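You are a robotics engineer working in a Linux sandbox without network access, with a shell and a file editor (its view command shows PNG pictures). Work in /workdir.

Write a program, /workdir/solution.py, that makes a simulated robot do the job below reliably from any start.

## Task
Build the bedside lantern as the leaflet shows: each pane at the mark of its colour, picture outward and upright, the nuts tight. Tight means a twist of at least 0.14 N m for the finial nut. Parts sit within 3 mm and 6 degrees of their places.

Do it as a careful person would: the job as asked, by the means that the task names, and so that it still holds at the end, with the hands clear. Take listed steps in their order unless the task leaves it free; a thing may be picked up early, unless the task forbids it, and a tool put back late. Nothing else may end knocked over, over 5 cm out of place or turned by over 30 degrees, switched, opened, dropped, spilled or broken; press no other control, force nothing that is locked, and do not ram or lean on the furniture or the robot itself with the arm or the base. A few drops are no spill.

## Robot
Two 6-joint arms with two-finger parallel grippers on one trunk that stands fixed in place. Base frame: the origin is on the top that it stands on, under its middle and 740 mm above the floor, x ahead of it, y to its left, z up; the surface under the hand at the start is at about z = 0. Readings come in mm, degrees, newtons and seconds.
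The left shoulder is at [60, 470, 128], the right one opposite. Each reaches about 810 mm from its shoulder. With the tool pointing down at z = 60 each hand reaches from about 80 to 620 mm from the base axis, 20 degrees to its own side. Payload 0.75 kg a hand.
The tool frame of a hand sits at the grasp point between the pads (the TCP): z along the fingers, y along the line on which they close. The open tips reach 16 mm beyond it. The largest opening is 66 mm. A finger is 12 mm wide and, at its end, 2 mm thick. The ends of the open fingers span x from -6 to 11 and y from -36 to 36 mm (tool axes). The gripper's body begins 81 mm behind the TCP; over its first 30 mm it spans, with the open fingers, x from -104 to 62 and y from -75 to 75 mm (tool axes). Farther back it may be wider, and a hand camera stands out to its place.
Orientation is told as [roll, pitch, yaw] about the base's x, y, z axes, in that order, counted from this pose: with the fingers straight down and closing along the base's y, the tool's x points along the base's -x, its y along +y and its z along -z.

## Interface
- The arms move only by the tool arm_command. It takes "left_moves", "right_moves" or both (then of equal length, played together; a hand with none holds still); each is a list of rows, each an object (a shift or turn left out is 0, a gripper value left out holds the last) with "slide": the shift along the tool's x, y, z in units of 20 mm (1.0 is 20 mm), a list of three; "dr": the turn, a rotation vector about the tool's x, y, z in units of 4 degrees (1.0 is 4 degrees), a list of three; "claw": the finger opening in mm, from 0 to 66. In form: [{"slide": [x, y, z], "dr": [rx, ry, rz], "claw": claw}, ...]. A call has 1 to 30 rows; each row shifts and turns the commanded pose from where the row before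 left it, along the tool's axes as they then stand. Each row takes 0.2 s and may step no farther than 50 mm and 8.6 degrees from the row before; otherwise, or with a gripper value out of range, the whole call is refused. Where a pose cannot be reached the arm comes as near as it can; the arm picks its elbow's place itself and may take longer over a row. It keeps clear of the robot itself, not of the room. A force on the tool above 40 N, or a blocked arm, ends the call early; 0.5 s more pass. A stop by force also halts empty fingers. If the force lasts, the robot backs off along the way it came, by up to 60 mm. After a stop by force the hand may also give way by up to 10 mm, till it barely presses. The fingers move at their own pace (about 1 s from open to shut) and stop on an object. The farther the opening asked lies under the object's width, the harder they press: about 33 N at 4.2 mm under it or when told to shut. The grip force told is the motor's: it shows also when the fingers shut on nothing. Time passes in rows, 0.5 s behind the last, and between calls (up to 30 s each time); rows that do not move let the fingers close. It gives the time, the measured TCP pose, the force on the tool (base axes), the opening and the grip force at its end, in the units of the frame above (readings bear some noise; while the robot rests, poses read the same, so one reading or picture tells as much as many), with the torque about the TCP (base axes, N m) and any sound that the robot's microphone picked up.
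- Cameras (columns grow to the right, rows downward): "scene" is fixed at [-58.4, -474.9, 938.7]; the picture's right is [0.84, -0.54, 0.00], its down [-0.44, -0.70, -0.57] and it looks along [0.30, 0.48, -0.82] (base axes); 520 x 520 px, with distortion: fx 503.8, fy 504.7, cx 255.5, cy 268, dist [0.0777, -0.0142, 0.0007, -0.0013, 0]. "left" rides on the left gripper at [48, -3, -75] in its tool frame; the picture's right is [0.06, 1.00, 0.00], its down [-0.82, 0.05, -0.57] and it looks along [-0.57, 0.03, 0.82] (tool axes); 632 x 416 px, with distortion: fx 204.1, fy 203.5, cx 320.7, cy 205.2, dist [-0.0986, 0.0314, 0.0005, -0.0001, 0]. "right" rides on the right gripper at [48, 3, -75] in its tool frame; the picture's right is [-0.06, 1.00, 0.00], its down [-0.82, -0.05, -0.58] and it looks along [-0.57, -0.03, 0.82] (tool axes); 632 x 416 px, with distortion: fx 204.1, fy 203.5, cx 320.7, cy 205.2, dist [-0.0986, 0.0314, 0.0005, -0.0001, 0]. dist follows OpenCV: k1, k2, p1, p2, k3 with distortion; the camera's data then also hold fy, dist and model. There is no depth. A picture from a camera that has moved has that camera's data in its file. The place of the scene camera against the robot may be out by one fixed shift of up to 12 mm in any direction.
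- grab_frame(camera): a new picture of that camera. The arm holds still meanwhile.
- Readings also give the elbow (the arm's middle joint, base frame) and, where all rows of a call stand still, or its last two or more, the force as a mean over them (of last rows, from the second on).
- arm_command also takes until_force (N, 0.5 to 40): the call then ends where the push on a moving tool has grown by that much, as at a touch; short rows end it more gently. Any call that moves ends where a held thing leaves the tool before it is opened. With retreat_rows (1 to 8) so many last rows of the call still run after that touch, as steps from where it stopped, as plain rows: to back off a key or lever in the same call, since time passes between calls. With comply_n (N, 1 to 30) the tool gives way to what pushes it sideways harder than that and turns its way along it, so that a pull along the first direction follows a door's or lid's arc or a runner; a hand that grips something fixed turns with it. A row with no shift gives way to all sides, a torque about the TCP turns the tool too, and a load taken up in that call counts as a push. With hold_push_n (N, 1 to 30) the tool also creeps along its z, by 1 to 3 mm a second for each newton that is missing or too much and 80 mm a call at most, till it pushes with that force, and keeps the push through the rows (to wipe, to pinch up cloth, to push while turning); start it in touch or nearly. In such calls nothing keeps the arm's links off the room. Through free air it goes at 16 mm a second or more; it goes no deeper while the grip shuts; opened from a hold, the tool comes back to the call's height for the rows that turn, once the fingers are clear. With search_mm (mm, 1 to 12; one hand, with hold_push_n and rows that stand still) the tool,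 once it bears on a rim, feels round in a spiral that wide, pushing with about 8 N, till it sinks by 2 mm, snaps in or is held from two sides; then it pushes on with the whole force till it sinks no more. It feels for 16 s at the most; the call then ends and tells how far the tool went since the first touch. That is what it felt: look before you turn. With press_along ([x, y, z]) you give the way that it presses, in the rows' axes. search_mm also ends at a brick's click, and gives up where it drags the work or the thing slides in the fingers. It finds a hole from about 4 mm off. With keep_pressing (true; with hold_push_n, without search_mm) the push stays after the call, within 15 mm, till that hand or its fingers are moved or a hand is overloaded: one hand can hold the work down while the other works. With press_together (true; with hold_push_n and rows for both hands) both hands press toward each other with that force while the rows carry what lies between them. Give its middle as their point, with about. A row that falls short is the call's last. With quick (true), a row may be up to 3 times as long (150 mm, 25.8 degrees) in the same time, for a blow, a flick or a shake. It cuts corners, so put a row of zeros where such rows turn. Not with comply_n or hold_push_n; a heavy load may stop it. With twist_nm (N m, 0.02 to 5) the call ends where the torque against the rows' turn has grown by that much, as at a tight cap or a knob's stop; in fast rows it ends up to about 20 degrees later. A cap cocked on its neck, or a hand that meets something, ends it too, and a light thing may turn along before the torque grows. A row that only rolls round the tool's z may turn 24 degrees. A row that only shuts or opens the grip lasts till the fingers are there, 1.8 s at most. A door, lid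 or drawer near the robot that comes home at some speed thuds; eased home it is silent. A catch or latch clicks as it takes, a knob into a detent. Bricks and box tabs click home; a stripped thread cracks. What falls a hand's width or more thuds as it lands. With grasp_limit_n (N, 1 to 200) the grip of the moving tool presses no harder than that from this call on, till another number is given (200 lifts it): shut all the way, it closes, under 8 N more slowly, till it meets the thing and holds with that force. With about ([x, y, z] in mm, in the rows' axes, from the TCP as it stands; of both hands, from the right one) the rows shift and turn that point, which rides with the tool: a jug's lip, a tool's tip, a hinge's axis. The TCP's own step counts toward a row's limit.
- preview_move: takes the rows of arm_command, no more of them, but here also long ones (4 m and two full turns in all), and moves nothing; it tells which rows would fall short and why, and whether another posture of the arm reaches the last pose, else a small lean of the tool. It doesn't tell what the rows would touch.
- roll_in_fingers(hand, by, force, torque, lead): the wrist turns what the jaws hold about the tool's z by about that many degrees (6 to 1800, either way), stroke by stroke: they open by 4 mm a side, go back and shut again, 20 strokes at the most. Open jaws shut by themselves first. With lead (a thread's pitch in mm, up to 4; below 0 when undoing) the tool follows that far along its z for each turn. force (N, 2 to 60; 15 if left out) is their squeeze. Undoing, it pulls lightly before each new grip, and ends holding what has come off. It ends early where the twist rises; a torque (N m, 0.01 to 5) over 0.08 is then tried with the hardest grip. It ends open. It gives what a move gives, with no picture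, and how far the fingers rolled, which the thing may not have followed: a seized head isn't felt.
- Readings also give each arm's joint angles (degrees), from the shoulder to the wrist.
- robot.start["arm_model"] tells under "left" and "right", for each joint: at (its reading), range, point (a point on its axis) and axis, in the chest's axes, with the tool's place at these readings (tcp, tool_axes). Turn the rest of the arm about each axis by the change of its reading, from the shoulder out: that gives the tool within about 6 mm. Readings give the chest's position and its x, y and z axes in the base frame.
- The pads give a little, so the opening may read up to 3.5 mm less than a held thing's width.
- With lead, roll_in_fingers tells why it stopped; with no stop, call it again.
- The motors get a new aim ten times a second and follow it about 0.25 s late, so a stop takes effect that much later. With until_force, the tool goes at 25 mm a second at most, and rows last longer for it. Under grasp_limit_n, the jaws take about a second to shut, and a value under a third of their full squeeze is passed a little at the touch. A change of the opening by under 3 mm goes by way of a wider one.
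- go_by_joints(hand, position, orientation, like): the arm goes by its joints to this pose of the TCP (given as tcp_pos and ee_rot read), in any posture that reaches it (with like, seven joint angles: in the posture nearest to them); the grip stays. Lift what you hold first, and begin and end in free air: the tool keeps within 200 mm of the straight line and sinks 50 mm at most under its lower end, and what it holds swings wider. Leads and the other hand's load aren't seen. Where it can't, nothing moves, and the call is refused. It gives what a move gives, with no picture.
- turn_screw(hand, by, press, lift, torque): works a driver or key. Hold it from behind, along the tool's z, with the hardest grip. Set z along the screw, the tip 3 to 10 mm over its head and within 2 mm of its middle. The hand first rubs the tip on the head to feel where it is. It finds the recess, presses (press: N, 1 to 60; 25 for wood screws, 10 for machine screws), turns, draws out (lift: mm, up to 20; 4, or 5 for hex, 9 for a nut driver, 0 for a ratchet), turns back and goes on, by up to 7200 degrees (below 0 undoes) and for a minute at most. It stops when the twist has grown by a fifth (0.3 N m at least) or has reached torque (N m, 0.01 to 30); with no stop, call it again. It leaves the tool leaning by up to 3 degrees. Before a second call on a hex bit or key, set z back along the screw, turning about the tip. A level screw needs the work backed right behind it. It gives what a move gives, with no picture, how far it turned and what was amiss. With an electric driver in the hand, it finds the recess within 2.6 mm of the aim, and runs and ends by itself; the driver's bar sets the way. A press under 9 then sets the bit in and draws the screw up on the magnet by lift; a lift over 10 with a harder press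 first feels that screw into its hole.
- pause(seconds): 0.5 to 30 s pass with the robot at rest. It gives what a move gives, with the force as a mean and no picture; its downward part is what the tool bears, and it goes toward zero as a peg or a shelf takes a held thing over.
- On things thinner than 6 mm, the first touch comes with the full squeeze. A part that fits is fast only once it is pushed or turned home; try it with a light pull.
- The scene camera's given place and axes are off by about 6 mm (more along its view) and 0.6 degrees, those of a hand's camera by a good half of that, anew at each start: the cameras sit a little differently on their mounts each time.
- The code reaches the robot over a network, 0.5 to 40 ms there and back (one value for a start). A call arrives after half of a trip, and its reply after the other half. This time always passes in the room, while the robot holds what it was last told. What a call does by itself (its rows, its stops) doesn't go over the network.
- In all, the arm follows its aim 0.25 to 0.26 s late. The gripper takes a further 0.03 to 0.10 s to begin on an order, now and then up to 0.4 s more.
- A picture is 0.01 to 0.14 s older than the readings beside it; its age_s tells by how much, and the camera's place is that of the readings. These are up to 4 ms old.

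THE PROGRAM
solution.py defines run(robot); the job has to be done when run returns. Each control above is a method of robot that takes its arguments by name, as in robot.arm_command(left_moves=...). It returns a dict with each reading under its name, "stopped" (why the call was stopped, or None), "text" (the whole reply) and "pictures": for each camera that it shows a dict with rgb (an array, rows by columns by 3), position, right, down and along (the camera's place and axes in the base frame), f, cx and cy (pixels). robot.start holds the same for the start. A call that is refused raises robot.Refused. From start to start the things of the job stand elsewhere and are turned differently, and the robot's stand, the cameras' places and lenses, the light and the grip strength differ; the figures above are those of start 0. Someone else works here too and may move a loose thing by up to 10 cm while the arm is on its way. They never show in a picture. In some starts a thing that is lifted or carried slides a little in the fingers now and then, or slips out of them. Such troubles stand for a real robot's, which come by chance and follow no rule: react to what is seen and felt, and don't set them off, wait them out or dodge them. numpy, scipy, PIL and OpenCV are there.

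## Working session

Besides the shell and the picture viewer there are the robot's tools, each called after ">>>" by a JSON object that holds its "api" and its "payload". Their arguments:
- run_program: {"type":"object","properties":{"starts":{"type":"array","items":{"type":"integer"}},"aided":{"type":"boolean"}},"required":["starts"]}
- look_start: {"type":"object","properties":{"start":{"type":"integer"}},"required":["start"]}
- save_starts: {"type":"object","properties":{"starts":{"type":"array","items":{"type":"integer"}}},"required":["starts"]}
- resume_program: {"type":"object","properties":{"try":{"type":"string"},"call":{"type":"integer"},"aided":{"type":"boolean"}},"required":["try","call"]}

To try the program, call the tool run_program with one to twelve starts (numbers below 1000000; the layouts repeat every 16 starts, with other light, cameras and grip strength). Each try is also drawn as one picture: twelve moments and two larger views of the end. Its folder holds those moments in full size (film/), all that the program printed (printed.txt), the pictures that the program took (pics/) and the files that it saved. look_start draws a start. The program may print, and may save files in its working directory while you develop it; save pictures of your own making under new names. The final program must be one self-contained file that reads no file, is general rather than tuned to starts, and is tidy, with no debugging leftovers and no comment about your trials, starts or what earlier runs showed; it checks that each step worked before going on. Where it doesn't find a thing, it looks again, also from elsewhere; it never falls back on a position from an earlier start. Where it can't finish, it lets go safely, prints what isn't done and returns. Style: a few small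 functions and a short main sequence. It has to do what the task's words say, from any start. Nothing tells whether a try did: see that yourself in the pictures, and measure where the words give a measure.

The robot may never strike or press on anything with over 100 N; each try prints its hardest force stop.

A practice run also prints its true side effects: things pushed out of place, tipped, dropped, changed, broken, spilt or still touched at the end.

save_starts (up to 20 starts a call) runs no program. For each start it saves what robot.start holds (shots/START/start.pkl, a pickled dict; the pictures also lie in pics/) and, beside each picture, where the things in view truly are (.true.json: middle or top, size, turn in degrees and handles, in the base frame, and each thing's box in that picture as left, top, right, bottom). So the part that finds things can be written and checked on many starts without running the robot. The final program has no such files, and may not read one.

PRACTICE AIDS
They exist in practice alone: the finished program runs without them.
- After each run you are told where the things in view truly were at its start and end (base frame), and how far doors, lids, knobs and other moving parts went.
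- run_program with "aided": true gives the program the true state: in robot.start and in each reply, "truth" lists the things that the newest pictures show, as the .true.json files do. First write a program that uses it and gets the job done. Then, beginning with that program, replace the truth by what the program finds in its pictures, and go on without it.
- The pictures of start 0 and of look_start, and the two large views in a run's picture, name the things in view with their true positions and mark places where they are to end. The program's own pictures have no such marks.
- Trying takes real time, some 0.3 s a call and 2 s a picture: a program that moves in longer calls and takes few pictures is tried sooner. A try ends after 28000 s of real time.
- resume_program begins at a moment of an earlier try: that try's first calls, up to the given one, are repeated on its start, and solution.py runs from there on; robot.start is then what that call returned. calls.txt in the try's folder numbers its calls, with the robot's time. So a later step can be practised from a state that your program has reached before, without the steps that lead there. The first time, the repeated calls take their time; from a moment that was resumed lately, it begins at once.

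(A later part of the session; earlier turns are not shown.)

```bash
cd /workdir && cat src/a_geometry.py src/b_shapes.py src/c_vision.py
```

```text
"""Builds the bedside lantern: candle, posts, panes, top frame, nuts and roof on the base.

The hand cameras find the parts by colour and then follow them by their edges. One Kalman filter holds
the poses of all parts and the errors of both arms, so each picture also calibrates the arm that took it.
Lengths are in mm and angles in degrees; a pose is a 4 x 4 matrix.
"""
import contextlib
import functools
import itertools
import math
import operator

import cv2
import numpy as np
from numpy.linalg import inv, norm
from scipy.spatial import ConvexHull
from scipy.spatial.transform import Rotation

RAD = math.pi / 180
X, Y, Z = np.eye(3)
first = operator.itemgetter(0)


class Failure(Exception):
    """The job cannot be finished."""


class Mishap(Failure):
    """A step went wrong, but may be tried again."""


# ---------------------------------------------------------------- geometry

def pose(shift=(0, 0, 0), turn=(0, 0, 0)):
    result = np.eye(4)
    result[:3, :3] = cv2.Rodrigues(np.array(turn, float) * RAD)[0]
    result[:3, 3] = shift
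    return result


def unpose(frame):
    """Shift and rotation vector of a pose, as six numbers."""
    return np.r_[frame[:3, 3], Rotation.from_matrix(frame[:3, :3]).as_rotvec(degrees=True)]


def nudged(frame, step):
    return frame @ pose(step[:3], step[3:])


def shifted(frame, shift):
    return pose(shift) @ frame


def between(start, end, share):
    return nudged(start, share * unpose(inv(start) @ end))


def moved(frame, points):
    return np.asarray(points, float) @ frame[:3, :3].T + frame[:3, 3]


def unit(vectors):
    return vectors / (norm(vectors, axis=-1, keepdims=True) + 1e-12)


def heading(vector):
    return math.degrees(math.atan2(vector[1], vector[0]))


def tilt(frame):
    return math.degrees(math.acos(np.clip(frame[2, 2], -1, 1)))


def adjoint(frame):
    """Turns a small step in the frame's own axes into a twist in its parent's axes."""
    axes = frame[:3, :3]
    return np.block([[axes, np.cross(frame[:3, 3], axes.T).T * RAD], [np.zeros((3, 3)), axes]])


def spread(slack):
    return np.diag(np.square(slack))


def pointing(place, yaw, lean=0, bank=0):
    """Tool pose with the fingers down, leaning forward along the yaw and banked to the side."""
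    return pose(place, yaw * Z) @ pose(turn=(180 - lean) * Y) @ pose(turn=bank * X)


# ---------------------------------------------------------------- kinematics

UPPER_ARM, FOREARM, HAND = 305.94, 300.0, 199.7
LINKS = ((0, Z), (0, Y), (UPPER_ARM, Y), (0, Z), (FOREARM, Y), (0, Z))
LOWEST = np.array([-170, -85, 16, -150, 18, -168])
HIGHEST = np.array([170, 76, 158, 150, 121, 168])


def joint_frames(root, angles):
    """The frames of the six joints, and last that of the tool."""
    frames = []
    for (length, axis), angle in zip(LINKS, angles):
        root = root @ pose(length * Z, angle * axis)
        frames.append(root)
    return frames + [root @ pose(HAND * Z)]


def joint_angles(root, tool, least_bend=0):
    """Inverse kinematics, elbow up. Out of reach, the elbow comes out with the least bend."""
    tool = inv(root) @ tool
    wrist = tool[:3, 3] - HAND * tool[:3, 2]
    cosine = (wrist @ wrist - UPPER_ARM ** 2 - FOREARM ** 2) / (2 * UPPER_ARM * FOREARM)
    elbow = math.acos(np.clip(cosine, -1, math.cos(least_bend * RAD)))
    shoulder = (math.atan2(norm(wrist[:2]), wrist[2])
                - math.atan2(FOREARM * math.sin(elbow), UPPER_ARM + FOREARM * math.cos(elbow)))
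    rest = inv(pose(turn=heading(wrist) * Z) @ pose(turn=(shoulder + elbow) / RAD * Y)) @ tool
    return np.array([heading(wrist), shoulder / RAD, elbow / RAD,
                     heading(rest[:2, 2]), tilt(rest), heading(rest[2, :2] * (-1, 1))])


# ---------------------------------------------------------------- shapes

def box(low, high):
    return np.array(list(itertools.product(*zip(low, high))), float)


def circle(radius, height, corners=24, centre=(0, 0)):
    angles = (np.arange(corners) + 0.5) * 2 * math.pi / corners
    return np.c_[centre[0] + radius * np.cos(angles), centre[1] + radius * np.sin(angles), np.full(corners, height)]


def lathe(profile, corners=24, centre=(0, 0)):
    return np.vstack([circle(radius, height, corners, centre) for radius, height in profile])


def rectangle(low, high, height):
    return box((*low, height), (*high, height))[[0, 2, 6, 4]]


def fourfold(*parts):
    return [moved(pose(turn=90 * k * Z), part) for k in range(4) for part in parts]


class Shape:
    """Convex solids and loops drawn on their top faces, with sample points along all edges."""

    def __init__(self, solids, loops=(), spacing=3.0):
        self.solids, self.planes, edges = solids, [], []
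        for corners in solids:
            hull = ConvexHull(corners)
            self.planes.append(np.unique(hull.equations.round(5), axis=0))
            for i, neighbours in enumerate(hull.neighbors):
                for j in neighbours[neighbours > i]:
                    faces = hull.equations[[i, j], :3]
                    if faces[0] @ faces[1] < 0.9999:
                        edges.append((*corners[np.intersect1d(hull.simplices[i], hull.simplices[j])], *faces))
        edges += [(a, b, Z, Z) for loop in loops for a, b in zip(loop, np.roll(loop, 1, axis=0))]
        rows = []
        for a, b, one, other in edges:
            count = math.ceil(norm(b - a) / spacing)
            rows += [(a + (b - a) * (k + 0.5) / count, (b - a) / count, one, other) for k in range(count)]
        self.samples = np.array(rows)
        bend = (self.samples[:, 2] * self.samples[:, 3]).sum(1)
        self.sharp = (bend < 0.75) | (bend > 0.9999)
        corners = np.vstack(solids)
        self.middle = (corners.min(0) + corners.max(0)) / 2
        self.radius = norm(corners - self.middle, axis=1).max()
        points = np.vstack([corners, self.samples[:, 0]])
        self.points = points[np.unique((points / 5).round(), axis=0, return_index=True)[1]]

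    def edges(self, eye):
        """Points and steps along the outline and the sharp edges that face an eye."""
        front = ((eye - self.samples[:, :1]) * self.samples[:, 2:]).sum(2) > 0
        return self.samples[(front[:, 0] != front[:, 1]) | (front[:, 0] & self.sharp), :2]

    def hides(self, points, eye):
        hidden, rays = np.zeros(len(points), bool), unit(points - eye)
        if not np.any(norm(np.cross(self.middle - eye, rays), axis=1) < self.radius):
            return hidden
        for planes in self.planes:
            near = points @ planes[:, :3].T + planes[:, 3] + 0.2
            rate = planes[:, :3] @ eye + planes[:, 3] + 0.2 - near + 1e-9
            crossing = -near / rate
            hidden |= np.where(rate < 0, crossing, 0).max(1).clip(0) < np.where(rate > 0, crossing, 1).min(1).clip(None, 1)
        return hidden

    def distances(self, points):
        return np.min([(points @ planes[:, :3].T + planes[:, 3]).max(-1) for planes in self.planes], axis=0)


def gap_between(one, here, other, there):
    """A lower bound for the distance between two placed shapes; below zero where they overlap."""
    apart = norm(moved(here, one.middle) - moved(there, other.middle)) - one.radius - other.radius
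    if apart > 50:
        return apart
    relative = inv(there) @ here
    return min(other.distances(moved(relative, one.points)).min(), one.distances(moved(inv(relative), other.points)).min())


def gap_among(these, those):
    return min((gap_between(*one, *other) for one in these for other in those), default=np.inf)


BOARD_TOP, BASE_TOP, ROD_TOP, PITCH, SOCKET = 9, 22, 154, 55, 18
POST_HEIGHT, PANE_HEIGHT, FRAME_HEIGHT, NUT_SINK, THREAD = 120, 115, 8, 3.3, 0.87
FRAME_SEAT = SOCKET + POST_HEIGHT
FRAME_TOP = FRAME_SEAT + FRAME_HEIGHT
ROD = lathe([(2.1, BASE_TOP), (2.1, ROD_TOP)], 12, (PITCH, PITCH))
BASE = Shape([box((-80, -80, 0), (80, 80, BASE_TOP)), *fourfold(ROD)],
             fourfold(rectangle((64.9, -25.4), (74.9, 25.4), BASE_TOP)), 4)
POST = Shape([box((-11, -11, 0), (11, 11, POST_HEIGHT))],
             [circle(2.8, POST_HEIGHT, 12), *fourfold(rectangle((6.7, -2), (11, 2), POST_HEIGHT))])
PANE = Shape([box((-1.5, -48, 0), (1.5, 48, PANE_HEIGHT))])
FRAME = Shape([box((-75, -75, 0), (75, 75, FRAME_HEIGHT))],
              [rectangle((-34, -34), (34, 34), FRAME_HEIGHT), *fourfold(circle(2.8, FRAME_HEIGHT, 12, (PITCH, PITCH)))])
NUT = Shape([lathe([(9.8, 0), (9.8, 12.7), (2.2, 24)])], spacing=2)
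CANDLE = Shape([lathe([(19, 0), (19, 38)]), lathe([(2, 38), (4.3, 45), (0.8, 58)], 12)])
ROOF = Shape([box((-33, -33, 0), (33, 33, 6)), np.vstack([box((-40, -40, 6), (40, 40, 10)), rectangle((-4, -4), (4, 4), 28)]),
              lathe([(6, 28), (6, 43), (4.8, 44)], 12)])

FINGER = np.array([(8.8, 0.25, 16.5), (-1.15, -0.12, 15.5), (15.2, 17.5, -19), (-18.5, 4.74, -31)])


def fingers(gap):
    return [(FINGER + gap / 2 * Y) * (1, side, 1) for side in (1, -1)]


@functools.lru_cache(None)
def jaws(gap):
    finger = np.vstack([rectangle((-2, 0), (9.5, 2.5), 16.5), box((-27, 0, -68), (27, 24, -35))]) + gap / 2 * Y
    return Shape([finger, finger * (1, -1, 1)], spacing=6)


HOUSING = Shape([box((-31, -81, -100), (31, 81, -64)), box((27, -16, -97), (67, 16, -68)),
                 box((-110, -27, -139), (-36, 27, -80)), box((-36, -36, -228), (36, 36, -97))], spacing=12)
ARM_TUBE = Shape([box((-38, -38, -30), (38, 38, FOREARM - 30))], spacing=25)
BOARD_SIZE = np.array([340, 780])
BOARD = Shape([box((*-BOARD_SIZE / 2, 0), (*BOARD_SIZE / 2, BOARD_TOP - 2))], spacing=500)
LEAFLET = Shape([np.vstack([rectangle((200, -215), (400, 215), 0), rectangle((372, -215), (378, 215), 275)])], spacing=20)
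TABLE = Shape([box((-400, -900, -100), (900, 900, -2)), box((830, -900, 0), (930, 900, 900))], spacing=500)
MAST = Shape([lathe([(57, 0), (57, 45), (38, 100)], 12), np.vstack([circle(25, 100, 8), circle(35, 900, 8, (-290, 0))])], spacing=15)
ARM_FOOT = Shape([box((-105, -105, -128), (105, 105, -105)), lathe([(116, -128), (114, -40), (100, 45)], 16)], spacing=20)


# ---------------------------------------------------------------- pictures

def camera_pose(picture):
    result = pose(picture["position"])
    result[:3, :3] = Rotation.from_matrix(np.c_[picture["right"], picture["down"], picture["along"]]).as_matrix()
    return result


class Photo:
    """A picture from a hand's camera, with the arm's reading and the part that its own fingers leave free."""

    def __init__(self, picture, arm):
        self.arm, self.reading, self.gap, self.rgb = arm, arm.reading, arm.gap, picture["rgb"]
        self.angles, self.other_arm = arm.joints.angles, arm.other.body(arm.other.joints.angles, arm.other.gap)
        self.focal = np.array([picture["f"], picture["fy"]])
        self.centre = np.array([picture["cx"], picture["cy"]])
        self.dist = np.array(picture["dist"], float)

    def free(self):
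        height, width = self.rgb.shape[:2]
        free = np.pad(np.ones((height - 64, width - 8), np.uint8), ((4, 60), (4, 4)))
        for finger, border in zip(fingers(self.gap), (width, 0)):
            a, b, c, d = self.pixels(moved(inv(self.arm.camera.local), finger))
            outline = np.int32([[b, a, c, c - (0, 14), (border, c[1] - 22), (border, height), (d[0], height), d]])
            cv2.polylines(cv2.fillPoly(free, outline, 0), outline, True, 0, 7)
        return free

    @functools.lru_cache(4)
    def smoothed(self):
        return cv2.GaussianBlur(np.sqrt(self.rgb.astype(np.float32) + 8) / 5, (0, 0), 0.6)

    @property
    def eye(self):
        return self.arm.tool_at(self.angles) @ self.arm.camera.local

    @contextlib.contextmanager
    def recalled(self):
        """For the while, sets the arm's estimate to where this photo was taken."""
        present = self.arm.reading
        self.arm.follow(self.reading)
        yield
        self.arm.follow(present)

    def pixels(self, points):
        """Where points, given in the camera's axes, lie in the picture."""
        x, y = np.moveaxis(np.clip(points[..., :2] / np.maximum(points[..., 2:], 1e-3), -3, 3), -1, 0)
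        k1, k2, p1, p2 = self.dist[:4]
        square = x * x + y * y
        gain = 1 + k1 * square + k2 * square ** 2 + 2 * (p1 * y + p2 * x)
        return np.stack([x * gain + p2 * square, y * gain + p1 * square], -1) * self.focal + self.centre

    def shows(self, points):
        column, row = np.moveaxis(self.pixels(points).round().astype(int), -1, 0)
        height, width = self.free.shape
        return (self.free[row.clip(0, height - 1), column.clip(0, width - 1)] > 0) & (points[..., 2] > 20)

    def project(self, frame, edges):
        """Pixels and normals of edge samples, their lengths in pixels, and how a step of the frame moves them."""
        points = moved(frame, edges[:, 0])
        pixels = self.pixels(points)
        slope = (self.pixels(points[:, None] + 0.01 * frame[:3, :3].T) - pixels[:, None]) * 100
        along = np.einsum("nk,nkj->nj", edges[:, 1], slope)
        normals = unit(along)[:, ::-1] * (-1, 1)
        across = np.einsum("nkj,nj->nk", slope, normals)
        return pixels, normals, norm(along, axis=1), np.c_[across, np.cross(edges[:, 0], across) * RAD]

    def contrast(self, pixels, normals, reach):
        """Edge strength across each sample, in steps of half a pixel from -reach to reach."""
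        offsets = np.arange(-reach - 0.5, reach + 0.6, 0.5)[:, None]
        values = 0
        for side in (-1.2, 0, 1.2):
            where = np.float32((pixels + side * normals[:, ::-1] * (1, -1))[:, None] + offsets * normals[:, None])
            values += cv2.remap(self.smoothed(), where, None, cv2.INTER_CUBIC, borderMode=cv2.BORDER_REPLICATE) / 3
        return norm(values[:, 2:] - values[:, :-2], axis=-1)


def nearest_edges(strength, reach):
    """Offset in pixels and trust of the best edge in each contrast profile."""
    inner, offsets = strength[:, 1:-1], np.arange(-reach + 0.5, reach, 0.5)
    peaks = (inner >= strength[:, :-2]) & (inner > strength[:, 2:])
    best = (peaks * np.sqrt(inner) * np.exp(-(offsets / reach) ** 2)).argmax(1)
    rows = np.arange(len(best))
    a, b, c = (strength[rows, best + k] for k in range(3))
    trust = peaks[rows, best] * np.clip(b / 0.09 - 0.3, 0, 1)
    return offsets[best] + np.clip(0.25 * (a - c) / np.minimum(a - 2 * b + c, -1e-6), -0.5, 0.5), trust


def coarse_step(views, cov):
    """Random search, within the uncertainty, for the step that lays the edges best on those in the photos."""
    projected = [photo.project(frame, edges[::1 + len(edges) * len(views) // 250]) for photo, frame, edges in views]
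    _, _, lengths, slopes = map(np.concatenate, zip(*projected))
    slopes = slopes @ np.linalg.cholesky(cov)
    spread = np.percentile(norm(slopes, axis=1), 70)
    if spread < 0.7:
        return np.zeros(6)
    reach = int(min(4 * spread + 3, 60))
    strength = np.vstack([view[0].contrast(pixels, normals, reach) for view, (pixels, normals, _, _) in zip(views, projected)])
    strength = strength / (strength + 0.12)
    strength = (strength - cv2.blur(strength, (25, 1))) * np.float32(lengths.clip(0, 3) / lengths.clip(0, 3).sum())[:, None]
    random, best, size = np.random.default_rng(0), np.zeros((1, 6)), 1.2
    while size * spread > 0.25:
        steps = np.vstack([best, best[random.integers(len(best), size=1200)] + size * random.normal(size=(1200, 6))])
        smooth = cv2.GaussianBlur(strength, (25, 1), min(4, 0.5 * size * spread))
        columns = (2 * (steps @ slopes.T + reach) + 0.5).astype(int).clip(0, 4 * reach)
        score = smooth[np.arange(len(slopes)), columns].sum(1) - 0.002 * (steps ** 2).sum(1)
        best, size = steps[np.argsort(-score)[:20]], size * 0.5
    return np.linalg.cholesky(cov) @ best[0]


def fit_edges(photo, frame, edges, cov):
    """The step of the frame that fits the picture, its covariance, and the share of edges that are found."""
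    step = coarse_step([(photo, frame, edges)], cov)
    for reach in (3, 2, 2):
        pixels, normals, lengths, slopes = photo.project(nudged(frame, step), edges)
        offsets, trust = nearest_edges(photo.contrast(pixels, normals, reach), reach)
        wanted, lengths = offsets + slopes @ step, lengths.clip(0, 4) / 4
        for scale in (reach / 2, 0.7, 0.5):
            weights = trust * lengths / (1 + ((slopes @ step - wanted) / scale) ** 2) ** 2 / 0.5 ** 2
            left = inv(inv(cov) + slopes.T @ (slopes * weights[:, None]))
            step = left @ slopes.T @ (weights * wanted)
    return step, left, (trust * lengths)[abs(slopes @ step - wanted) < 0.8].sum() / lengths.sum()


# ---------------------------------------------------------------- the estimate

class Node:
    """A frame that rides on a parent; its small error is six numbers of the filter's state."""

    def __init__(self, scene, parent=None, local=np.eye(4), slack=np.zeros(6), shape=None, name=""):
        self.scene, self.shape, self.name, self.grasp = scene, shape, name, None
        self.columns = slice(len(scene.cov), len(scene.cov) + 6)
        scene.cov = np.pad(scene.cov, (0, 6))
        scene.nodes.append(self)
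        self.put(parent, local, slack)

    def put(self, parent, local, slack, depth=0):
        """Moves the frame to a new parent, on which it is guided for `depth` upward."""
        self.parent, self.local, self.depth = parent, local, depth
        self.scene.cov[self.columns] = self.scene.cov[:, self.columns] = 0
        self.loosen(slack)

    def loosen(self, slack):
        self.scene.cov[self.columns, self.columns] += spread(slack)

    def correct(self, step):
        self.local = nudged(self.local, step)

    @property
    def world(self):
        return self.local if self.parent is None else self.parent.world @ self.local

    def own_twists(self):
        return adjoint(self.world)

    def twists(self):
        """How each number of the state moves this frame."""
        twists = np.zeros((6, len(self.scene.cov))) if self.parent is None else self.parent.twists()
        twists[:, self.columns] = self.own_twists()
        return twists


class Joints(Node):
    """The joints of an arm, whose true angles lie off the readings by constant amounts."""
    angles = offsets = np.zeros(6)

    def correct(self, step):
        self.offsets = self.offsets + step

    @property
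    def world(self):
        return joint_frames(self.parent.world, self.angles + self.offsets)[-1]

    def own_twists(self):
        frames = joint_frames(self.parent.world, self.angles + self.offsets)
        return np.array([adjoint(frame)[:, 3:] @ axis for frame, (_, axis) in zip(frames, LINKS)]).T


class Scene:
    """All frames, and the covariance of their errors."""

    def __init__(self):
        self.cov, self.nodes = np.zeros((0, 0)), []
        self.fixtures = [(TABLE, pose()), (MAST, pose())]
        self.table, self.board = Node(self), pose()

    def floor(self, point, margin=0):
        """The height of the board or the table under a point."""
        return BOARD_TOP * bool(np.all(abs(moved(inv(self.board), point)[:2]) < BOARD_SIZE / 2 + margin))

    @property
    def things(self):
        return [node for node in self.nodes if node.shape is not None]

    def clearance(self, body, ignored=()):
        """The distance between some placed shapes and all else but the arms."""
        return gap_among(body, [(thing.shape, thing.world) for thing in self.things if thing not in ignored] + self.fixtures)

    def visible_edges(self, photo, thing, frame):
        """The edges that the photo would show of a thing at this pose, with those of all parts mounted on it."""
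        eye, seen = photo.eye, []
        parts = [part for part in self.things if thing in (part, part.parent)]
        placed = [(part.shape, frame @ inv(thing.world) @ part.world) for part in parts]
        for shape, place in placed:
            edges = shape.edges(moved(inv(place), eye[:3, 3]))
            seen.append(np.stack([moved(place, edges[:, 0]), edges[:, 1] @ place[:3, :3].T], 1))
        edges = np.vstack(seen)
        edges = edges[photo.shows(moved(inv(eye), edges[:, 0]))]
        placed += [(other.shape, other.world) for other in self.things if other not in parts]
        for shape, place in placed + photo.other_arm:
            edges = edges[~shape.hides(moved(inv(place), edges[:, 0]), moved(inv(place), eye[:3, 3]))]
        return np.stack([moved(inv(frame), edges[:, 0]), edges[:, 1] @ frame[:3, :3]], 1)

    def relation(self, camera, thing):
        """How the state moves a thing against a camera, and the covariance of that."""
        effect = inv(adjoint(thing.world)) @ (thing.twists() - camera.twists())
        return effect, effect @ self.cov @ effect.T + spread([0.12, 0.12, 0.12, 0.06, 0.06, 0.06])

    def update(self, camera, thing, step, left):
        """Takes in that the thing, seen from the camera, lies this step away, with this covariance left."""
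        effect, cov = self.relation(camera, thing)
        gain = self.cov @ effect.T @ inv(cov)
        self.cov = self.cov - gain @ (cov - left) @ gain.T
        self.cov = (self.cov + self.cov.T) / 2
        for node in self.nodes:
            node.correct(gain[node.columns] @ step)

    def hint(self, photo, thing, frame, slack):
        """Takes in a rough sighting of the thing."""
        camera, weights = photo.arm.camera, 1 / np.square(slack)
        with photo.recalled():
            left = inv(inv(self.relation(camera, thing)[1]) + np.diag(weights))
            self.update(camera, thing, left @ (weights * unpose(inv(thing.world) @ frame)), left)

    def measure(self, photo, thing, edges=None, needed=0.4):
        """Fits a thing to a photo and, if enough of its edges are found, updates all. None if it is not in view."""
        camera = photo.arm.camera
        edges = self.visible_edges(photo, thing, thing.world) if edges is None else edges
        if len(edges) < 12:
            return None
        step, left, found = fit_edges(photo, inv(camera.world) @ thing.world, edges, self.relation(camera, thing)[1])
        if found >= needed:
            self.update(camera, thing, step, left)
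        return found
```

```bash
cd /workdir && cat > /tmp/var2.py <<'EOF'
import sys,glob,re,collections,numpy as np
S=collections.defaultdict(list)
for d in sorted(glob.glob(f'/workdir/runs/{sys.argv[1]}_start*')):
    prev=None; turn=None
    for l in open(d+'/log.txt'):
        a=l.split()
        if len(a)<2: continue
        if a[1]=='VARIANT': prev=None
        elif a[1]=='TURN': turn=(a[3],a[5],float(a[9]),float(a[-1]),int(a[0])-int(a[7]))
        elif a[1]=='NEW_STROKE':
            rod=np.array(re.search(r'rod \[(.*?)\]',l)[1].split(),float); yaw=float(re.search(r'yaw (\S+)',l)[1])
            if prev is not None and turn[2]>2.2 and turn[3]<0.09:
                S[turn[:2]].append((np.linalg.norm(rod-prev[0]),abs(yaw-prev[1]),yaw-prev[1],turn[4]))
            prev=(rod,yaw)
for v,x in sorted(S.items()): x=np.array(x); print(v,len(x),'mean',x.mean(0).round(2),'med',np.median(x,0).round(2),'p90',np.percentile(x,90,0).round(1))
EOF
python3 /tmp/var2.py 050; grep -h "TURN\|NEW_STROKE\|VARIANT\|TIGHTEN\|THREAD" runs/050_start126/log.txt | cut -c1-170
```

```text
('0', '0.9') 18 mean [1.42 0.54 0.02 1.06] med [0.48 0.2  0.   1.  ] p90 [2.5 1.2 0.4 1. ]
('0', '2.5') 14 mean [ 0.79  0.39 -0.23  1.  ] med [ 0.32  0.3  -0.05  1.  ] p90 [2.4 0.8 0.3 1. ]
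('1', '0.9') 18 mean [0.66 0.4  0.07 7.89] med [0.43 0.2  0.1  8.  ] p90 [1.3 1.3 0.6 8. ]
('1', '2.5') 18 mean [ 0.96  0.65 -0.45  7.89] med [ 0.67  0.3  -0.2   8.  ] p90 [2.  1.3 0.3 8. ]
('2', '0.9') 16 mean [0.58 0.34 0.11 8.  ] med [0.5 0.2 0.1 8. ] p90 [1.2 0.8 0.6 8. ]
('2', '2.5') 13 mean [ 1.37  0.88 -0.55  8.  ] med [ 0.54  0.4  -0.1   8.  ] p90 [2.4 3.  0.4 8. ]
999 THREAD True rise 4.7 F [-0 0 13]
999 VARIANT 33 0
1003 TURN v 0 x None from 1002 thread 4.47 -> 3.70 twist 0.000
1012 NEW_STROKE r t 1065.2 gap 18.0 [320.9 -22.5 175.6] ecc [2.0 0.2 4.5] lean [0.2 0.1] rod [322.5 -21.4] yaw -111.1 [-55.0 55.0 149.7 0.0 0.0 -30.0] true[328 -23 171]y1
1022 TURN v 1 x 2.5 from 1014 thread 3.70 -> 2.93 twist 0.033
1032 NEW_STROKE r t 1087.4 gap 18.0 [321.7 -25.5 176.8] ecc [2.3 -0.0 6.5] lean [0.4 -0.1] rod [323.4 -24.1] yaw -111.8 [-55.0 55.0 148.9 0.0 0.0 -30.0] true[329 -26 170]
1043 TURN v 2 x 2.5 from 1035 thread 2.93 -> 2.15 twist 0.003
1049 NEW_STROKE r t 1107.3 gap 18.0 [321.9 -26.3 173.5] ecc [2.4 -0.0 3.8] lean [-0.5 0.2] rod [323.7 -24.8] yaw -112.4 [-55.0 55.0 148.2 0.0 0.0 -30.0] true[329 -27 170]
1067 TURN v 0 x 2.5 from 1052 thread 2.15 -> 1.92 twist 0.190
1074 NEW_STROKE r t 1130.9 gap 18.0 [321.7 -28.0 174.6] ecc [2.4 0.1 5.0] lean [0.0 0.0] rod [323.6 -26.5] yaw -112.9 [-55.0 55.0 147.9 0.0 0.0 -30.0] true[329 -28 169]y1
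1087 TURN v 1 x 0.9 from 1077 thread 1.92 -> 1.27 twist 0.020
1095 NEW_STROKE r t 1153.0 gap 18.0 [323.1 -32.2 178.0] ecc [2.0 -0.4 9.1] lean [0.4 -0.3] rod [324.4 -30.5] yaw -114.1 [-55.0 55.0 147.3 0.0 0.0 -30.0] true[330 -32 169]
1120 TURN v 2 x 0.9 from 1098 thread 1.27 -> 0.50 twist 0.043
1129 NEW_STROKE r t 1187.0 gap 18.9 [326.3 -26.9 176.8] ecc [0.4 0.3 8.5] lean [0.0 0.0] rod [326.8 -26.8] yaw -112.9 [-55.0 55.0 146.5 0.0 0.0 -30.0] true[333 -28 168]y-
1154 TURN v 0 x 0.9 from 1132 thread 0.50 -> -0.27 twist 0.013
1165 NEW_STROKE r t 1222.8 gap 18.9 [324.7 -28.4 179.0] ecc [2.4 0.1 11.3] lean [0.5 0.2] rod [326.8 -26.9] yaw -112.8 [-55.0 55.0 146.0 0.0 0.0 -30.0] true[333 -29 168]y
1192 TURN v 1 x 2.5 from 1168 thread -0.27 -> -1.02 twist 0.200
1192 TIGHTEN r t 1247.3 gap 18.3 [327.1 -29.7 175.2] [-55.0 55.0 146.0 0.0 0.0 -30.0] true[333 -29 168]y-49.0t0 d[6 -2 0]
1257 THREAD True rise 4.4 F [2 7 13]
1257 VARIANT 33 0
1269 TURN v 2 x 2.5 from 1261 thread 4.20 -> 3.43 twist 0.003
1279 NEW_STROKE r t 1342.0 gap 17.7 [224.6 14.0 179.0] ecc [2.2 -0.1 7.3] lean [-0.4 0.2] rod [225.8 15.8] yaw -112.8 [-55.0 -55.0 149.4 0.0 0.0 -15.0] true[231 15 171]y2
1281 TURN v 0 x 2.5 from 1280 thread 3.43 -> 2.65 twist 0.010
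1288 NEW_STROKE r t 1355.4 gap 18.0 [222.7 14.5 176.9] ecc [1.2 0.0 5.9] lean [0.5 -0.1] rod [223.4 15.5] yaw -112.5 [-55.0 -55.0 148.7 0.0 0.0 -15.0] true[229 15 170]y68
1299 TURN v 1 x 0.9 from 1291 thread 2.65 -> 1.88 twist 0.033
1311 NEW_STROKE r t 1381.0 gap 18.3 [221.2 13.9 178.3] ecc [1.4 0.4 8.1] lean [0.4 0.1] rod [222.4 14.9] yaw -111.8 [-55.0 -55.0 147.9 0.0 0.0 -15.0] true[228 14 170]y113
1328 TURN v 2 x 0.9 from 1314 thread 1.88 -> 1.11 twist 0.013
1338 NEW_STROKE r t 1409.6 gap 18.3 [221.3 14.0 180.8] ecc [0.3 -0.1 11.4] lean [0.4 -0.3] rod [221.3 14.5] yaw -111.8 [-55.0 -55.0 147.1 0.0 0.0 -15.0] true[227 14 169]y
1363 TURN v 0 x 0.9 from 1341 thread 1.11 -> 0.34 twist 0.027
1371 NEW_STROKE r t 1442.7 gap 17.7 [218.1 11.1 176.3] ecc [3.6 0.3 7.7] lean [0.0 0.1] rod [220.5 13.8] yaw -111.4 [-55.0 -55.0 146.3 0.0 0.0 -15.0] true[226 13 168]y-15
1396 TURN v 1 x 2.5 from 1374 thread 0.34 -> -0.44 twist 0.067
1403 NEW_STROKE r t 1474.5 gap 18.0 [217.0 9.7 174.2] ecc [4.0 -0.1 5.8] lean [-0.6 -0.3] rod [219.3 13.0] yaw -111.1 [-55.0 -55.0 146.0 0.0 0.0 -15.0] true[225 12 168]y-
1406 TURN v 2 x 2.5 from 1405 thread -0.44 -> -0.47 twist 0.000
1414 NEW_STROKE r t 1484.5 gap 18.9 [217.5 10.9 174.4] ecc [2.9 -0.0 6.1] lean [-0.4 0.3] rod [219.2 13.2] yaw -111.0 [-55.0 -55.0 146.0 0.0 0.0 -15.0] true[225 12 168]y-
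1418 TURN v 0 x 2.5 from 1417 thread -0.47 -> -0.51 twist 0.000
1426 NEW_STROKE r t 1496.0 gap 18.9 [218.2 12.3 177.2] ecc [0.9 -0.1 8.9] lean [0.1 0.7] rod [218.7 13.1] yaw -110.8 [-55.0 -55.0 146.0 0.0 0.0 -15.0] true[225 12 168]y-1
1451 TURN v 1 x 0.9 from 1427 thread -0.51 -> -1.26 twist 0.227
1451 TIGHTEN r t 1518.8 gap 17.7 [219.7 12.4 174.4] [-55.0 -55.0 146.0 0.0 0.0 -15.0] true[225 12 168]y-121.0t0 d[6 -1 -0]
1513 THREAD True rise 4.8 F [4 3 12]
1513 VARIANT 33 0
1524 TURN v 2 x 0.9 from 1516 thread 3.37 -> 2.61 twist 0.017
1531 NEW_STROKE r t 1606.5 gap 18.0 [277.9 -110.8 177.0] ecc [0.9 0.2 5.5] lean [0.0 -0.0] rod [278.7 -110.4] yaw -114.9 [55.0 55.0 148.6 0.0 0.0 -30.0] true[284 -112 171
1535 TURN v 0 x 0.9 from 1534 thread 2.61 -> 1.84 twist 0.010
1545 NEW_STROKE r t 1625.0 gap 18.0 [276.7 -111.7 175.9] ecc [2.5 0.4 5.2] lean [-0.1 0.3] rod [278.9 -110.5] yaw -114.9 [55.0 55.0 147.8 0.0 0.0 -30.0] true[284 -113 170
1556 TURN v 1 x 2.5 from 1547 thread 1.84 -> 1.32 twist 0.187
1556 TIGHTEN r t 1635.7 gap 18.0 [280.9 -111.6 175.0] [55.0 55.0 146.0 0.0 0.0 -30.0] true[284 -113 170]y100.0t0 d[5 -2 1]
1618 THREAD True rise 5.2 F [2 5 13]
1618 VARIANT 33 0
1629 TURN v 2 x 2.5 from 1621 thread 3.50 -> 2.73 twist 0.017
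1636 NEW_STROKE r t 1722.6 gap 19.2 [177.4 -65.8 177.9] ecc [2.6 -0.4 6.3] lean [0.4 0.1] rod [178.7 -63.5] yaw -115.3 [55.0 -55.0 148.7 0.0 0.0 -15.0] true[184 -65 171]y
1639 TURN v 0 x 2.5 from 1638 thread 2.73 -> 1.96 twist 0.010
1646 NEW_STROKE r t 1737.1 gap 18.9 [178.4 -64.0 177.3] ecc [0.3 0.0 6.3] lean [-0.6 0.1] rod [178.6 -63.8] yaw -115.2 [55.0 -55.0 148.0 0.0 0.0 -15.0] true[184 -65 170]y
1671 TURN v 1 x 0.9 from 1648 thread 1.96 -> 1.20 twist 0.190
1671 TIGHTEN r t 1760.7 gap 17.7 [179.1 -62.9 174.8] [55.0 -55.0 146.0 0.0 0.0 -15.0] true[184 -65 170]y135.0t0 d[5 -1 1]
```

```bash
cd /workdir && J(){ awk -v a=$2 -v b=$3 '$1>=a && $1<=b' runs/$1/joints.txt | sed 's/-0\.00/0/g; s/0\.00/0/g' | cut -c1-210; }; J 050_start126 1050 1070; echo; J 050_start126 1546 1558; echo; J 050_start126 1660 1673; cat > tools/jj.sh <<'EOF'
#!/bin/bash
# jj.sh run from to : joints log
awk -v a=$2 -v b=$3 '$1>=a && $1<=b' /workdir/runs/$1/joints.txt | sed 's/-0\.00/0/g; s/0\.00/0/g' | cut -c1-${4:-210}
EOF
chmod +x tools/jj.sh
```

```text
1050 r 1 1108.0 d [0 0.70 0.35 0 0 0] lead [-0.19 -0.45 1.29 0.04 -0.34 -0.17] q [57 44 41 4 95 -160] p [321.9 -26.3 173.5] F [-0 0 11] M [-0.05 -0.08 -0.03] gap 18.0 32.7
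1051 r 1 1108.9 d [0 0.24 0.12 0 0 0] lead [-0.17 -0.08 1.17 -0.02 -0.10 -0.13] q [57 44 41 4 95 -160] p [321.9 -26.3 173.3] F [-2 -3 11] M [0.09 -0.15 -0.02] gap 18.0 32.8
1052 r 1 1109.6 d [0 0.24 0.12 0 0 0] lead [-0.17 0.23 1.16 0.01 0.05 -0.12] q [57 44 41 4 94 -160] p [322.0 -26.3 173.4] F [4 7 17] M [-0.21 -0.01 -0.03] gap 18.0 33.1
1053 r 2 1110.5 d [0 0 0 0 0 15.00] lead [-0.21 0.24 1.14 -0.05 0.12 1.11] q [57 44 41 4 94 -146] p [321.7 -25.8 173.3] F [-0 2 12] M [-0.36 -0.15 0.10] gap 18.0 32.8
1054 r 2 1111.5 d [0 0 0 0 0 15.00] lead [-0.34 0.01 1.52 0.13 -0.11 1.28] q [58 44 41 4 95 -131] p [321.7 -25.1 173.3] F [1 1 12] M [-0.03 -0.10 0.18] gap 18.0 33.2
1055 r 2 1112.4 d [0 0 0 0 0 5.00] lead [-0.33 0.11 1.35 0.05 0.09 1.19] q [58 44 41 4 94 -126] p [321.6 -24.9 173.3] F [5 6 16] M [-0.36 -0.01 0.19] gap 18.0 32.7
1056 r 2 1113.3 d [0 0 0 0 0 5.00] lead [-0.36 0.14 1.30 0.10 0.20 1.47] q [58 44 41 4 94 -122] p [321.7 -24.7 173.3] F [-0 1 12] M [-0.25 -0.15 0.17] gap 18.0 33.1
1057 r 2 1114.2 d [0 0 0 0 0 5.00] lead [-0.37 0.06 1.43 0.09 0.08 1.77] q [58 44 41 4 94 -117] p [321.7 -24.6 173.3] F [0 2 12] M [-0.26 -0.14 0.20] gap 18.0 33.2
1058 r 2 1115.2 d [0 0 0 0 0 5.00] lead [-0.38 0.01 1.51 0.05 0.06 1.35] q [58 44 41 4 94 -111] p [321.6 -24.4 173.2] F [1 2 12] M [-0.37 -0.12 0.20] gap 18.0 33.3
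1059 r 2 1116.1 d [0 0 0 0 0 5.00] lead [-0.38 0.04 1.45 0.05 0.18 1.46] q [58 44 41 4 94 -107] p [321.8 -24.2 173.2] F [1 3 12] M [-0.35 -0.11 0.20] gap 18.0 33.5
1060 r 2 1117.0 d [0 0 0 0 0 5.00] lead [-0.40 -0.08 1.66 0.08 0.03 1.05] q [58 44 41 4 95 -101] p [321.9 -24.0 173.2] F [0 1 10] M [-0.24 -0.18 0.18] gap 18.0 33.4
1061 r 2 1117.9 d [0 0 0 0 0 5.00] lead [-0.36 -0.21 1.90 0.05 -0.07 1.18] q [58 45 41 4 95 -96] p [322.3 -23.8 173.3] F [4 7 12] M [-0.37 -0.05 0.18] gap 18.0 32.5
1062 r 2 1118.8 d [0 0 0 0 0 5.00] lead [-0.38 -0.13 1.77 0.09 0.11 1.29] q [58 44 41 4 94 -91] p [322.5 -23.7 173.3] F [4 7 12] M [-0.33 -0.04 0.19] gap 18.0 33.2
1063 r 2 1119.7 d [0 0 0 0 0 5.00] lead [-0.39 -0.18 1.85 0.12 0.09 1.39] q [58 45 41 4 94 -87] p [322.6 -23.5 173.3] F [4 8 13] M [-0.34 0 0.21] gap 18.0 32.7
1064 r 2 1120.6 d [0 0 0 0 0 5.00] lead [-0.35 -0.18 1.85 0.03 0.12 1.43] q [58 45 41 4 94 -82] p [322.7 -23.5 173.2] F [5 7 12] M [-0.35 0.02 0.17] gap 18.0 33.3
1065 r 2 1121.5 d [0 0 0 0 0 5.00] lead [-0.34 -0.09 1.69 0.04 0.34 1.25] q [58 44 41 4 94 -76] p [322.9 -23.4 173.2] F [9 14 18] M [-0.41 0.03 0.22] gap 18.0 32.8
1066 r 2 1122.5 d [0 0 0 0 0 5.00] lead [-0.38 -0.05 1.64 0.13 0.43 1.54] q [58 44 41 4 94 -72] p [323.0 -23.3 173.4] F [6 9 16] M [-0.29 0.04 0.25] gap 18.0 33.1
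1067 r 2 1123.4 d [0 0 0 0 0 5.00] lead [-0.34 -0.03 1.61 0.09 0.49 1.48] q [58 44 41 4 94 -67] p [323.2 -23.4 173.4] F [6 8 14] M [-0.26 0 0.19] gap 18.0 33.1
1068 r 4 1124.7 d [0.34 -1.34 -2.11 -0.09 -0.49 -1.48] lead [0 -1.43 -0.37 0.05 -0.20 -0.21] q [58 44 41 4 94 -66] p [323.3 -23.7 173.6] F [-5 -9 -9] M [0.16 -0.02 -0.07] gap 18.0 32.4
1069 r 3 1126.0 d [0 0 0 0 0 0] lead [0 -1.45 0.04 0.04 -0.37 -0.03] q [58 44 40 4 94 -67] p [323.5 -23.1 175.5] F [-1 -1 -1] M [0.04 0.03 -0.02] gap 36.0 0.0
1070 r 6 1127.8 d [0 0 0 0 0.37 -93.39] lead [0.01 -1.40 0.16 -0.03 -0.17 -0.05] q [58 44 40 4 95 -160] p [322.7 -22.9 176.6] F [0 0 0] M [-0.08 -0.02 0.01] gap 36.0 0.1

1546 r 1 1625.7 d [0 1.14 0.57 0 0 0] lead [-0.11 -0.65 0.75 0.07 0.16 0.21] q [57 22 75 3 82 -160] p [276.7 -111.7 175.8] F [3 6 9] M [-0.13 0.07 0] gap 18.0 33.4
1547 r 1 1626.4 d [0 0.41 0.21 0 0 0] lead [-0.11 -0.24 0.94 0.07 0.18 0.22] q [57 22 75 3 82 -160] p [276.7 -111.7 175.7] F [3 4 12] M [-0.09 0.10 -0.01] gap 18.0 32.9
1548 r 3 1627.5 d [0 0 0 0 -0.18 45.00] lead [-0.37 -0.21 0.83 0.09 0.31 0.54] q [57 22 75 3 82 -115] p [276.0 -111.1 175.4] F [2 4 10] M [-0.19 -0.06 0.06] gap 18.0 33.1
1549 r 3 1628.8 d [0 0 0 0 -0.31 45.00] lead [-0.38 -0.17 0.75 0.05 0.65 0.50] q [57 22 76 3 81 -70] p [276.7 -110.4 175.2] F [2 3 7] M [0.15 -0.24 0.07] gap 18.0 33.0
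1550 r 3 1629.9 d [0 0 0 0 -0.65 45.00] lead [-0.18 -0.24 0.85 0.20 0.53 0.65] q [57 22 75 3 80 -25] p [278.7 -110.0 175.2] F [5 5 12] M [-0.34 0.13 0.07] gap 18.0 33.5
1551 r 3 1631.0 d [0 0 0 0 -0.53 45.00] lead [0.12 -0.30 0.93 0.35 0.25 0.91] q [57 22 75 3 80 19] p [280.7 -110.2 175.2] F [4 4 10] M [-0.34 -0.07 0.09] gap 18.0 33.2
1552 r 2 1632.0 d [0 0 0 0 -0.25 15.00] lead [0.20 -0.32 0.92 0.37 -0.04 1.46] q [57 22 75 3 80 34] p [281.0 -110.5 175.0] F [1 -0 11] M [-0.18 -0.27 0.14] gap 18.0 33.1
1553 r 2 1632.9 d [0 0 0 0 0.04 5.00] lead [0.19 -0.31 0.90 0.47 -0.03 1.32] q [57 22 75 3 80 39] p [281.0 -110.7 175.1] F [3 1 11] M [-0.26 -0.09 0.17] gap 18.0 33.2
1554 r 2 1633.8 d [0 0 0 0 0.03 5.00] lead [0.18 -0.30 0.91 0.54 -0.04 1.09] q [57 22 75 3 80 44] p [281.0 -110.8 175.2] F [2 0 11] M [-0.17 -0.18 0.20] gap 18.0 32.9
1555 r 2 1634.7 d [0 0 0 0 0.04 5.00] lead [0.20 -0.31 0.91 0.57 -0.03 1.50] q [57 22 75 3 80 49] p [281.1 -110.9 175.1] F [1 -4 10] M [-0.25 -0.10 0.24] gap 18.0 34.0
1556 r 2 1635.7 d [0 0 0 0 0.03 5.00] lead [0.24 -0.17 0.70 0.59 0.07 1.23] q [57 22 76 3 80 54] p [280.9 -111.6 175.0] F [2 0 14] M [-0.33 0.01 0.21] gap 18.0 32.9
1557 r 3 1636.8 d [-0.24 -0.89 -1.19 -0.59 -0.07 -1.23] lead [-0.02 -1.06 -0.46 0 -0.03 -0.12] q [57 22 76 3 80 54] p [280.8 -111.5 175.2] F [-3 -3 0] M [-0.02 0.01 0.07] gap 18.0 32.3
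1558 r 3 1638.2 d [0 0 0 0 0 0] lead [-0.17 -1.12 -0.25 0.01 -0.19 -0.18] q [57 22 75 3 80 54] p [280.2 -110.6 175.9] F [-1 -2 -2] M [0.06 -0.03 -0.05] gap 36.0 0.0

1660 r 2 1750.4 d [0 0 0 0 0.13 5.00] lead [0.31 -0.01 0.73 0.11 0.04 0.94] q [72 24 73 3 83 99] p [179.5 -62.7 174.9] F [1 -3 12] M [0.39 0.03 0.12] gap 17.7 33.2
1661 r 2 1751.3 d [0 0 0 0 -0.04 5.00] lead [0.30 -0.02 0.74 0.13 -0.05 1.34] q [72 24 73 3 83 104] p [179.6 -62.8 174.9] F [1 -2 12] M [0.19 -0.09 0.14] gap 17.7 33.0
1662 r 2 1752.2 d [0 0 0 0 0.05 5.00] lead [0.28 0.03 0.67 0.15 0.09 1.42] q [72 24 73 3 83 109] p [179.5 -62.7 174.9] F [1 -2 13] M [0.26 -0.16 0.15] gap 17.7 33.2
1663 r 2 1753.1 d [0 0 0 0 -0.09 5.00] lead [0.29 0.03 0.68 0.11 -0.02 1.34] q [72 24 73 3 83 114] p [179.4 -62.7 174.9] F [1 -3 11] M [0.25 -0.17 0.16] gap 17.7 32.9
1664 r 2 1754.0 d [0 0 0 0 0.02 5.00] lead [0.26 -0.02 0.74 0.13 -0.09 1.51] q [72 24 73 3 83 118] p [179.4 -62.7 174.9] F [1 -0 13] M [0.21 -0.16 0.16] gap 17.7 32.9
1665 r 2 1755.0 d [0 0 0 0 0.09 5.00] lead [0.28 0.03 0.65 0.09 0.12 1.44] q [72 24 73 3 83 124] p [179.4 -62.7 174.8] F [2 -0 13] M [0.12 -0.13 0.18] gap 17.7 33.1
1666 r 2 1756.0 d [0 0 0 0 -0.12 5.00] lead [0.26 0.05 0.63 0.11 0.02 1.52] q [72 24 73 3 83 128] p [179.3 -62.7 174.8] F [1 -2 14] M [-0.02 -0.07 0.20] gap 17.7 32.7
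1667 r 2 1756.9 d [0 0 0 0 -0.02 5.00] lead [0.25 0.07 0.59 0.11 0.01 1.71] q [72 24 73 3 83 133] p [179.2 -62.8 174.8] F [-1 -4 11] M [0.07 -0.19 0.19] gap 17.7 33.5
1668 r 2 1757.8 d [0 0 0 0 -0.01 5.00] lead [0.26 0.08 0.58 0.09 0.02 1.73] q [72 24 73 3 83 138] p [179.3 -62.8 174.8] F [-1 -8 12] M [0.21 -0.27 0.18] gap 17.7 32.8
1669 r 2 1758.8 d [0 0 0 0 -0.02 5.00] lead [0.24 0.03 0.65 0.10 -0.08 1.60] q [72 24 73 3 83 143] p [179.2 -62.7 174.8] F [1 -2 16] M [-0.08 -0.05 0.21] gap 17.7 33.3
1670 r 2 1759.8 d [0 0 0 0 0.08 5.00] lead [0.26 0.04 0.63 0.02 0.02 1.83] q [72 24 73 4 83 148] p [179.1 -62.7 174.8] F [0 -3 14] M [-0.01 -0.05 0.20] gap 17.7 33.0
1671 r 2 1760.7 d [0 0 0 0 -0.02 5.00] lead [0.24 0.08 0.58 0.06 0 1.89] q [72 24 73 3 83 153] p [179.1 -62.9 174.8] F [-2 -7 12] M [0.26 -0.19 0.25] gap 17.7 32.5
1672 r 3 1761.8 d [-0.24 -1.17 -1.08 -0.06 0 -1.89] lead [-0.02 -1.14 -0.38 0.05 -0.14 -0.14] q [72 24 73 3 83 153] p [179.1 -62.9 175.0] F [-2 -7 -4] M [0.15 -0.01 -0.03] gap 17.7 33.7
1673 r 3 1763.1 d [0 0 0 0 0 0] lead [0 -1.17 -0.22 -0.04 -0.12 0.10] q [72 24 73 4 83 153] p [179.2 -62.1 175.6] F [-1 -4 -2] M [0.01 -0.01 0] gap 35.6 0.0
```

```bash
cd /workdir && ls runs/050_start126 | grep -v "^[ot][0-9]" ; grep -n "INSERTED\|NOTIN\|DONE\|MISHAP" runs/050_start126/log.txt | cut -c1-200; tail -30 runs/050_start126/printed.txt | cut -c1-300
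```

```text
calls.txt
film
film.png
joints.txt
log.txt
main_copy.txt
pics
printed.txt
replies.pkl
s00.pkl
s01.pkl
s02.pkl
s03.pkl
s04.pkl
s05.pkl
s06.pkl
s07.pkl
s08.pkl
s09.pkl
s10.pkl
s11.pkl
s12.pkl
s13.pkl
s14.pkl
s15.pkl
solution.py
73:91 INSERTED candle depth 0 at [2.1 4.4 0.1] [-0.8 -1.6 -0.9] true[367 43 38]y56.0t0 d[5 -1 -1]
83:104 MISHAP in take_hold the candle is not where it was
126:206 INSERTED candle depth 0 at [2.8 3.1 -0.1] [0.8 -1.5 1.2] true[408 -80 38]y-10.0t2 d[6 -3 -1]
180:261 INSERTED candle depth 4 at [-0.4 -0.1 1.0] [1.1 0.6 0.0] true[202 1 56]y143.0t1 d[5 -1 -2]
194:284 DONE candle t 349.3 cpu 57 base [250.9 -54.5 10.1 -0.7 0.0 -110.7]
262:346 INSERTED post depth 136 at [-0.2 -0.3 0.3] [0.4 1.4 0.5] true[288 -127 87]y-113.0t0 d[4 -4 -2]
265:350 DONE post t 387.7 cpu 61 base [251.2 -54.0 10.3 -0.3 0.0 -111.0]
335:408 INSERTED post depth 136 at [-0.5 2.9 -0.1] [0.9 -0.8 0.6] true[185 -87 87]y-111.0t1 d[4 -1 -1]
338:412 DONE post t 479.6 cpu 65 base [250.3 -54.1 9.9 -0.3 0.1 -111.3]
405:467 INSERTED post depth 136 at [-0.1 0.7 0.1] [0.1 -0.3 0.3] true[328 -25 87]y69.0t0 d[5 -2 -1]
408:471 DONE post t 535.9 cpu 69 base [250.8 -53.6 10.0 -0.4 0.1 -111.4]
472:524 INSERTED post depth 136 at [0.7 0.0 -0.2] [-0.2 0.4 -0.4] true[226 15 87]y159.0t0 d[6 -2 -1]
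475:528 DONE post t 588.2 cpu 73 base [251.0 -53.5 10.3 -0.4 -0.0 -111.5]
539:579 INSERTED green pane depth 116 at [1.1 1.1 -0.5] [-0.6 0.0 0.0] true[206 -37 88]y-112.0t0 d[6 -1 -2]
611:642 INSERTED green pane depth 116 at [1.2 -1.2 -0.4] [-1.0 -1.2 -0.3] true[236 -106 88]y-22.0t1 d[5 -1 -2]
614:646 DONE green pane t 669.5 cpu 86 base [250.9 -54.1 10.4 -0.5 0.1 -111.3]
681:704 INSERTED blue pane depth 116 at [0.2 -0.3 0.0] [0.6 0.8 -0.2] true[205 -36 89]y68.0t1 d[5 -1 -1]
750:768 INSERTED blue pane depth 116 at [-0.5 -0.1 -0.0] [-0.7 -0.2 0.1] true[307 -75 89]y68.0t1 d[4 -2 -1]
753:772 DONE blue pane t 790.1 cpu 96 base [250.8 -53.9 10.2 -0.5 -0.1 -111.7]
817:825 INSERTED yellow pane depth 116 at [2.6 1.9 -0.1] [1.1 0.2 -0.1] true[206 -36 88]y-112.0t0 d[6 -1 -2]
820:829 DONE yellow pane t 874.8 cpu 101 base [250.1 -53.7 10.1 -0.4 0.0 -111.7]
883:880 INSERTED red pane depth 116 at [1.1 -0.3 -0.1] [0.2 -0.2 -0.7] true[276 -5 88]y158.0t1 d[6 -2 -2]
886:884 DONE red pane t 928.4 cpu 106 base [250.6 -53.7 10.3 -0.4 0.1 -111.2]
939:930 INSERTED top frame depth 16 at [-1.2 0.7 -0.5] [0.3 -0.7 0.3] true[257 -55 151]y158.0t0 d[4 -2 -0]
942:934 DONE top frame t 955.5 cpu 111 base [251.4 -54.0 9.9 -0.4 0.3 -111.9]
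1003:996 INSERTED nut depth 3.3 at [0.6 -0.3 -0.2] [0.0 0.5 -0.1] true[328 -25 172]y61.0t0 d[6 -3 0]
1038:1196 DONE nut t 1017.4 cpu 121 base [254.2 -55.6 9.9 -0.1 0.4 -112.8]
1094:1256 INSERTED nut depth 3.3 at [-0.2 0.4 -0.6] [0.5 -0.5 -0.3] true[231 14 172]y-17.0t0 d[5 -2 -0]
1133:1455 DONE nut t 1295.4 cpu 129 base [250.2 -57.3 10.0 0.0 0.3 -110.8]
1189:1513 INSERTED nut depth 3.3 at [0.3 0.8 -1.3] [0.2 -1.0 -0.2] true[284 -112 172]y23.0t0 d[5 -2 -0]
1204:1560 DONE nut t 1559.8 cpu 133 base [251.8 -37.6 10.9 -0.2 0.0 -114.9]
1263:1618 INSERTED nut depth 3.3 at [0.5 0.3 -1.2] [-0.1 -0.9 -0.1] true[184 -65 172]y51.0t0 d[5 -1 -0]
1278:1675 DONE nut t 1681.7 cpu 138 base [251.7 -37.7 10.9 -0.1 -0.1 -115.2]
1326:1718 INSERTED roof depth 6 at [-0.8 0.2 -0.5] [0.6 0.0 0.1] true[257 -38 170]y-116.0t0 d[4 -2 -2]
1329:1722 DONE roof t 1801.6 cpu 145 base [252.0 -37.8 10.6 -0.2 -0.2 -116.1]
Trying again: the candle is not where it was.
The lantern is built.
```

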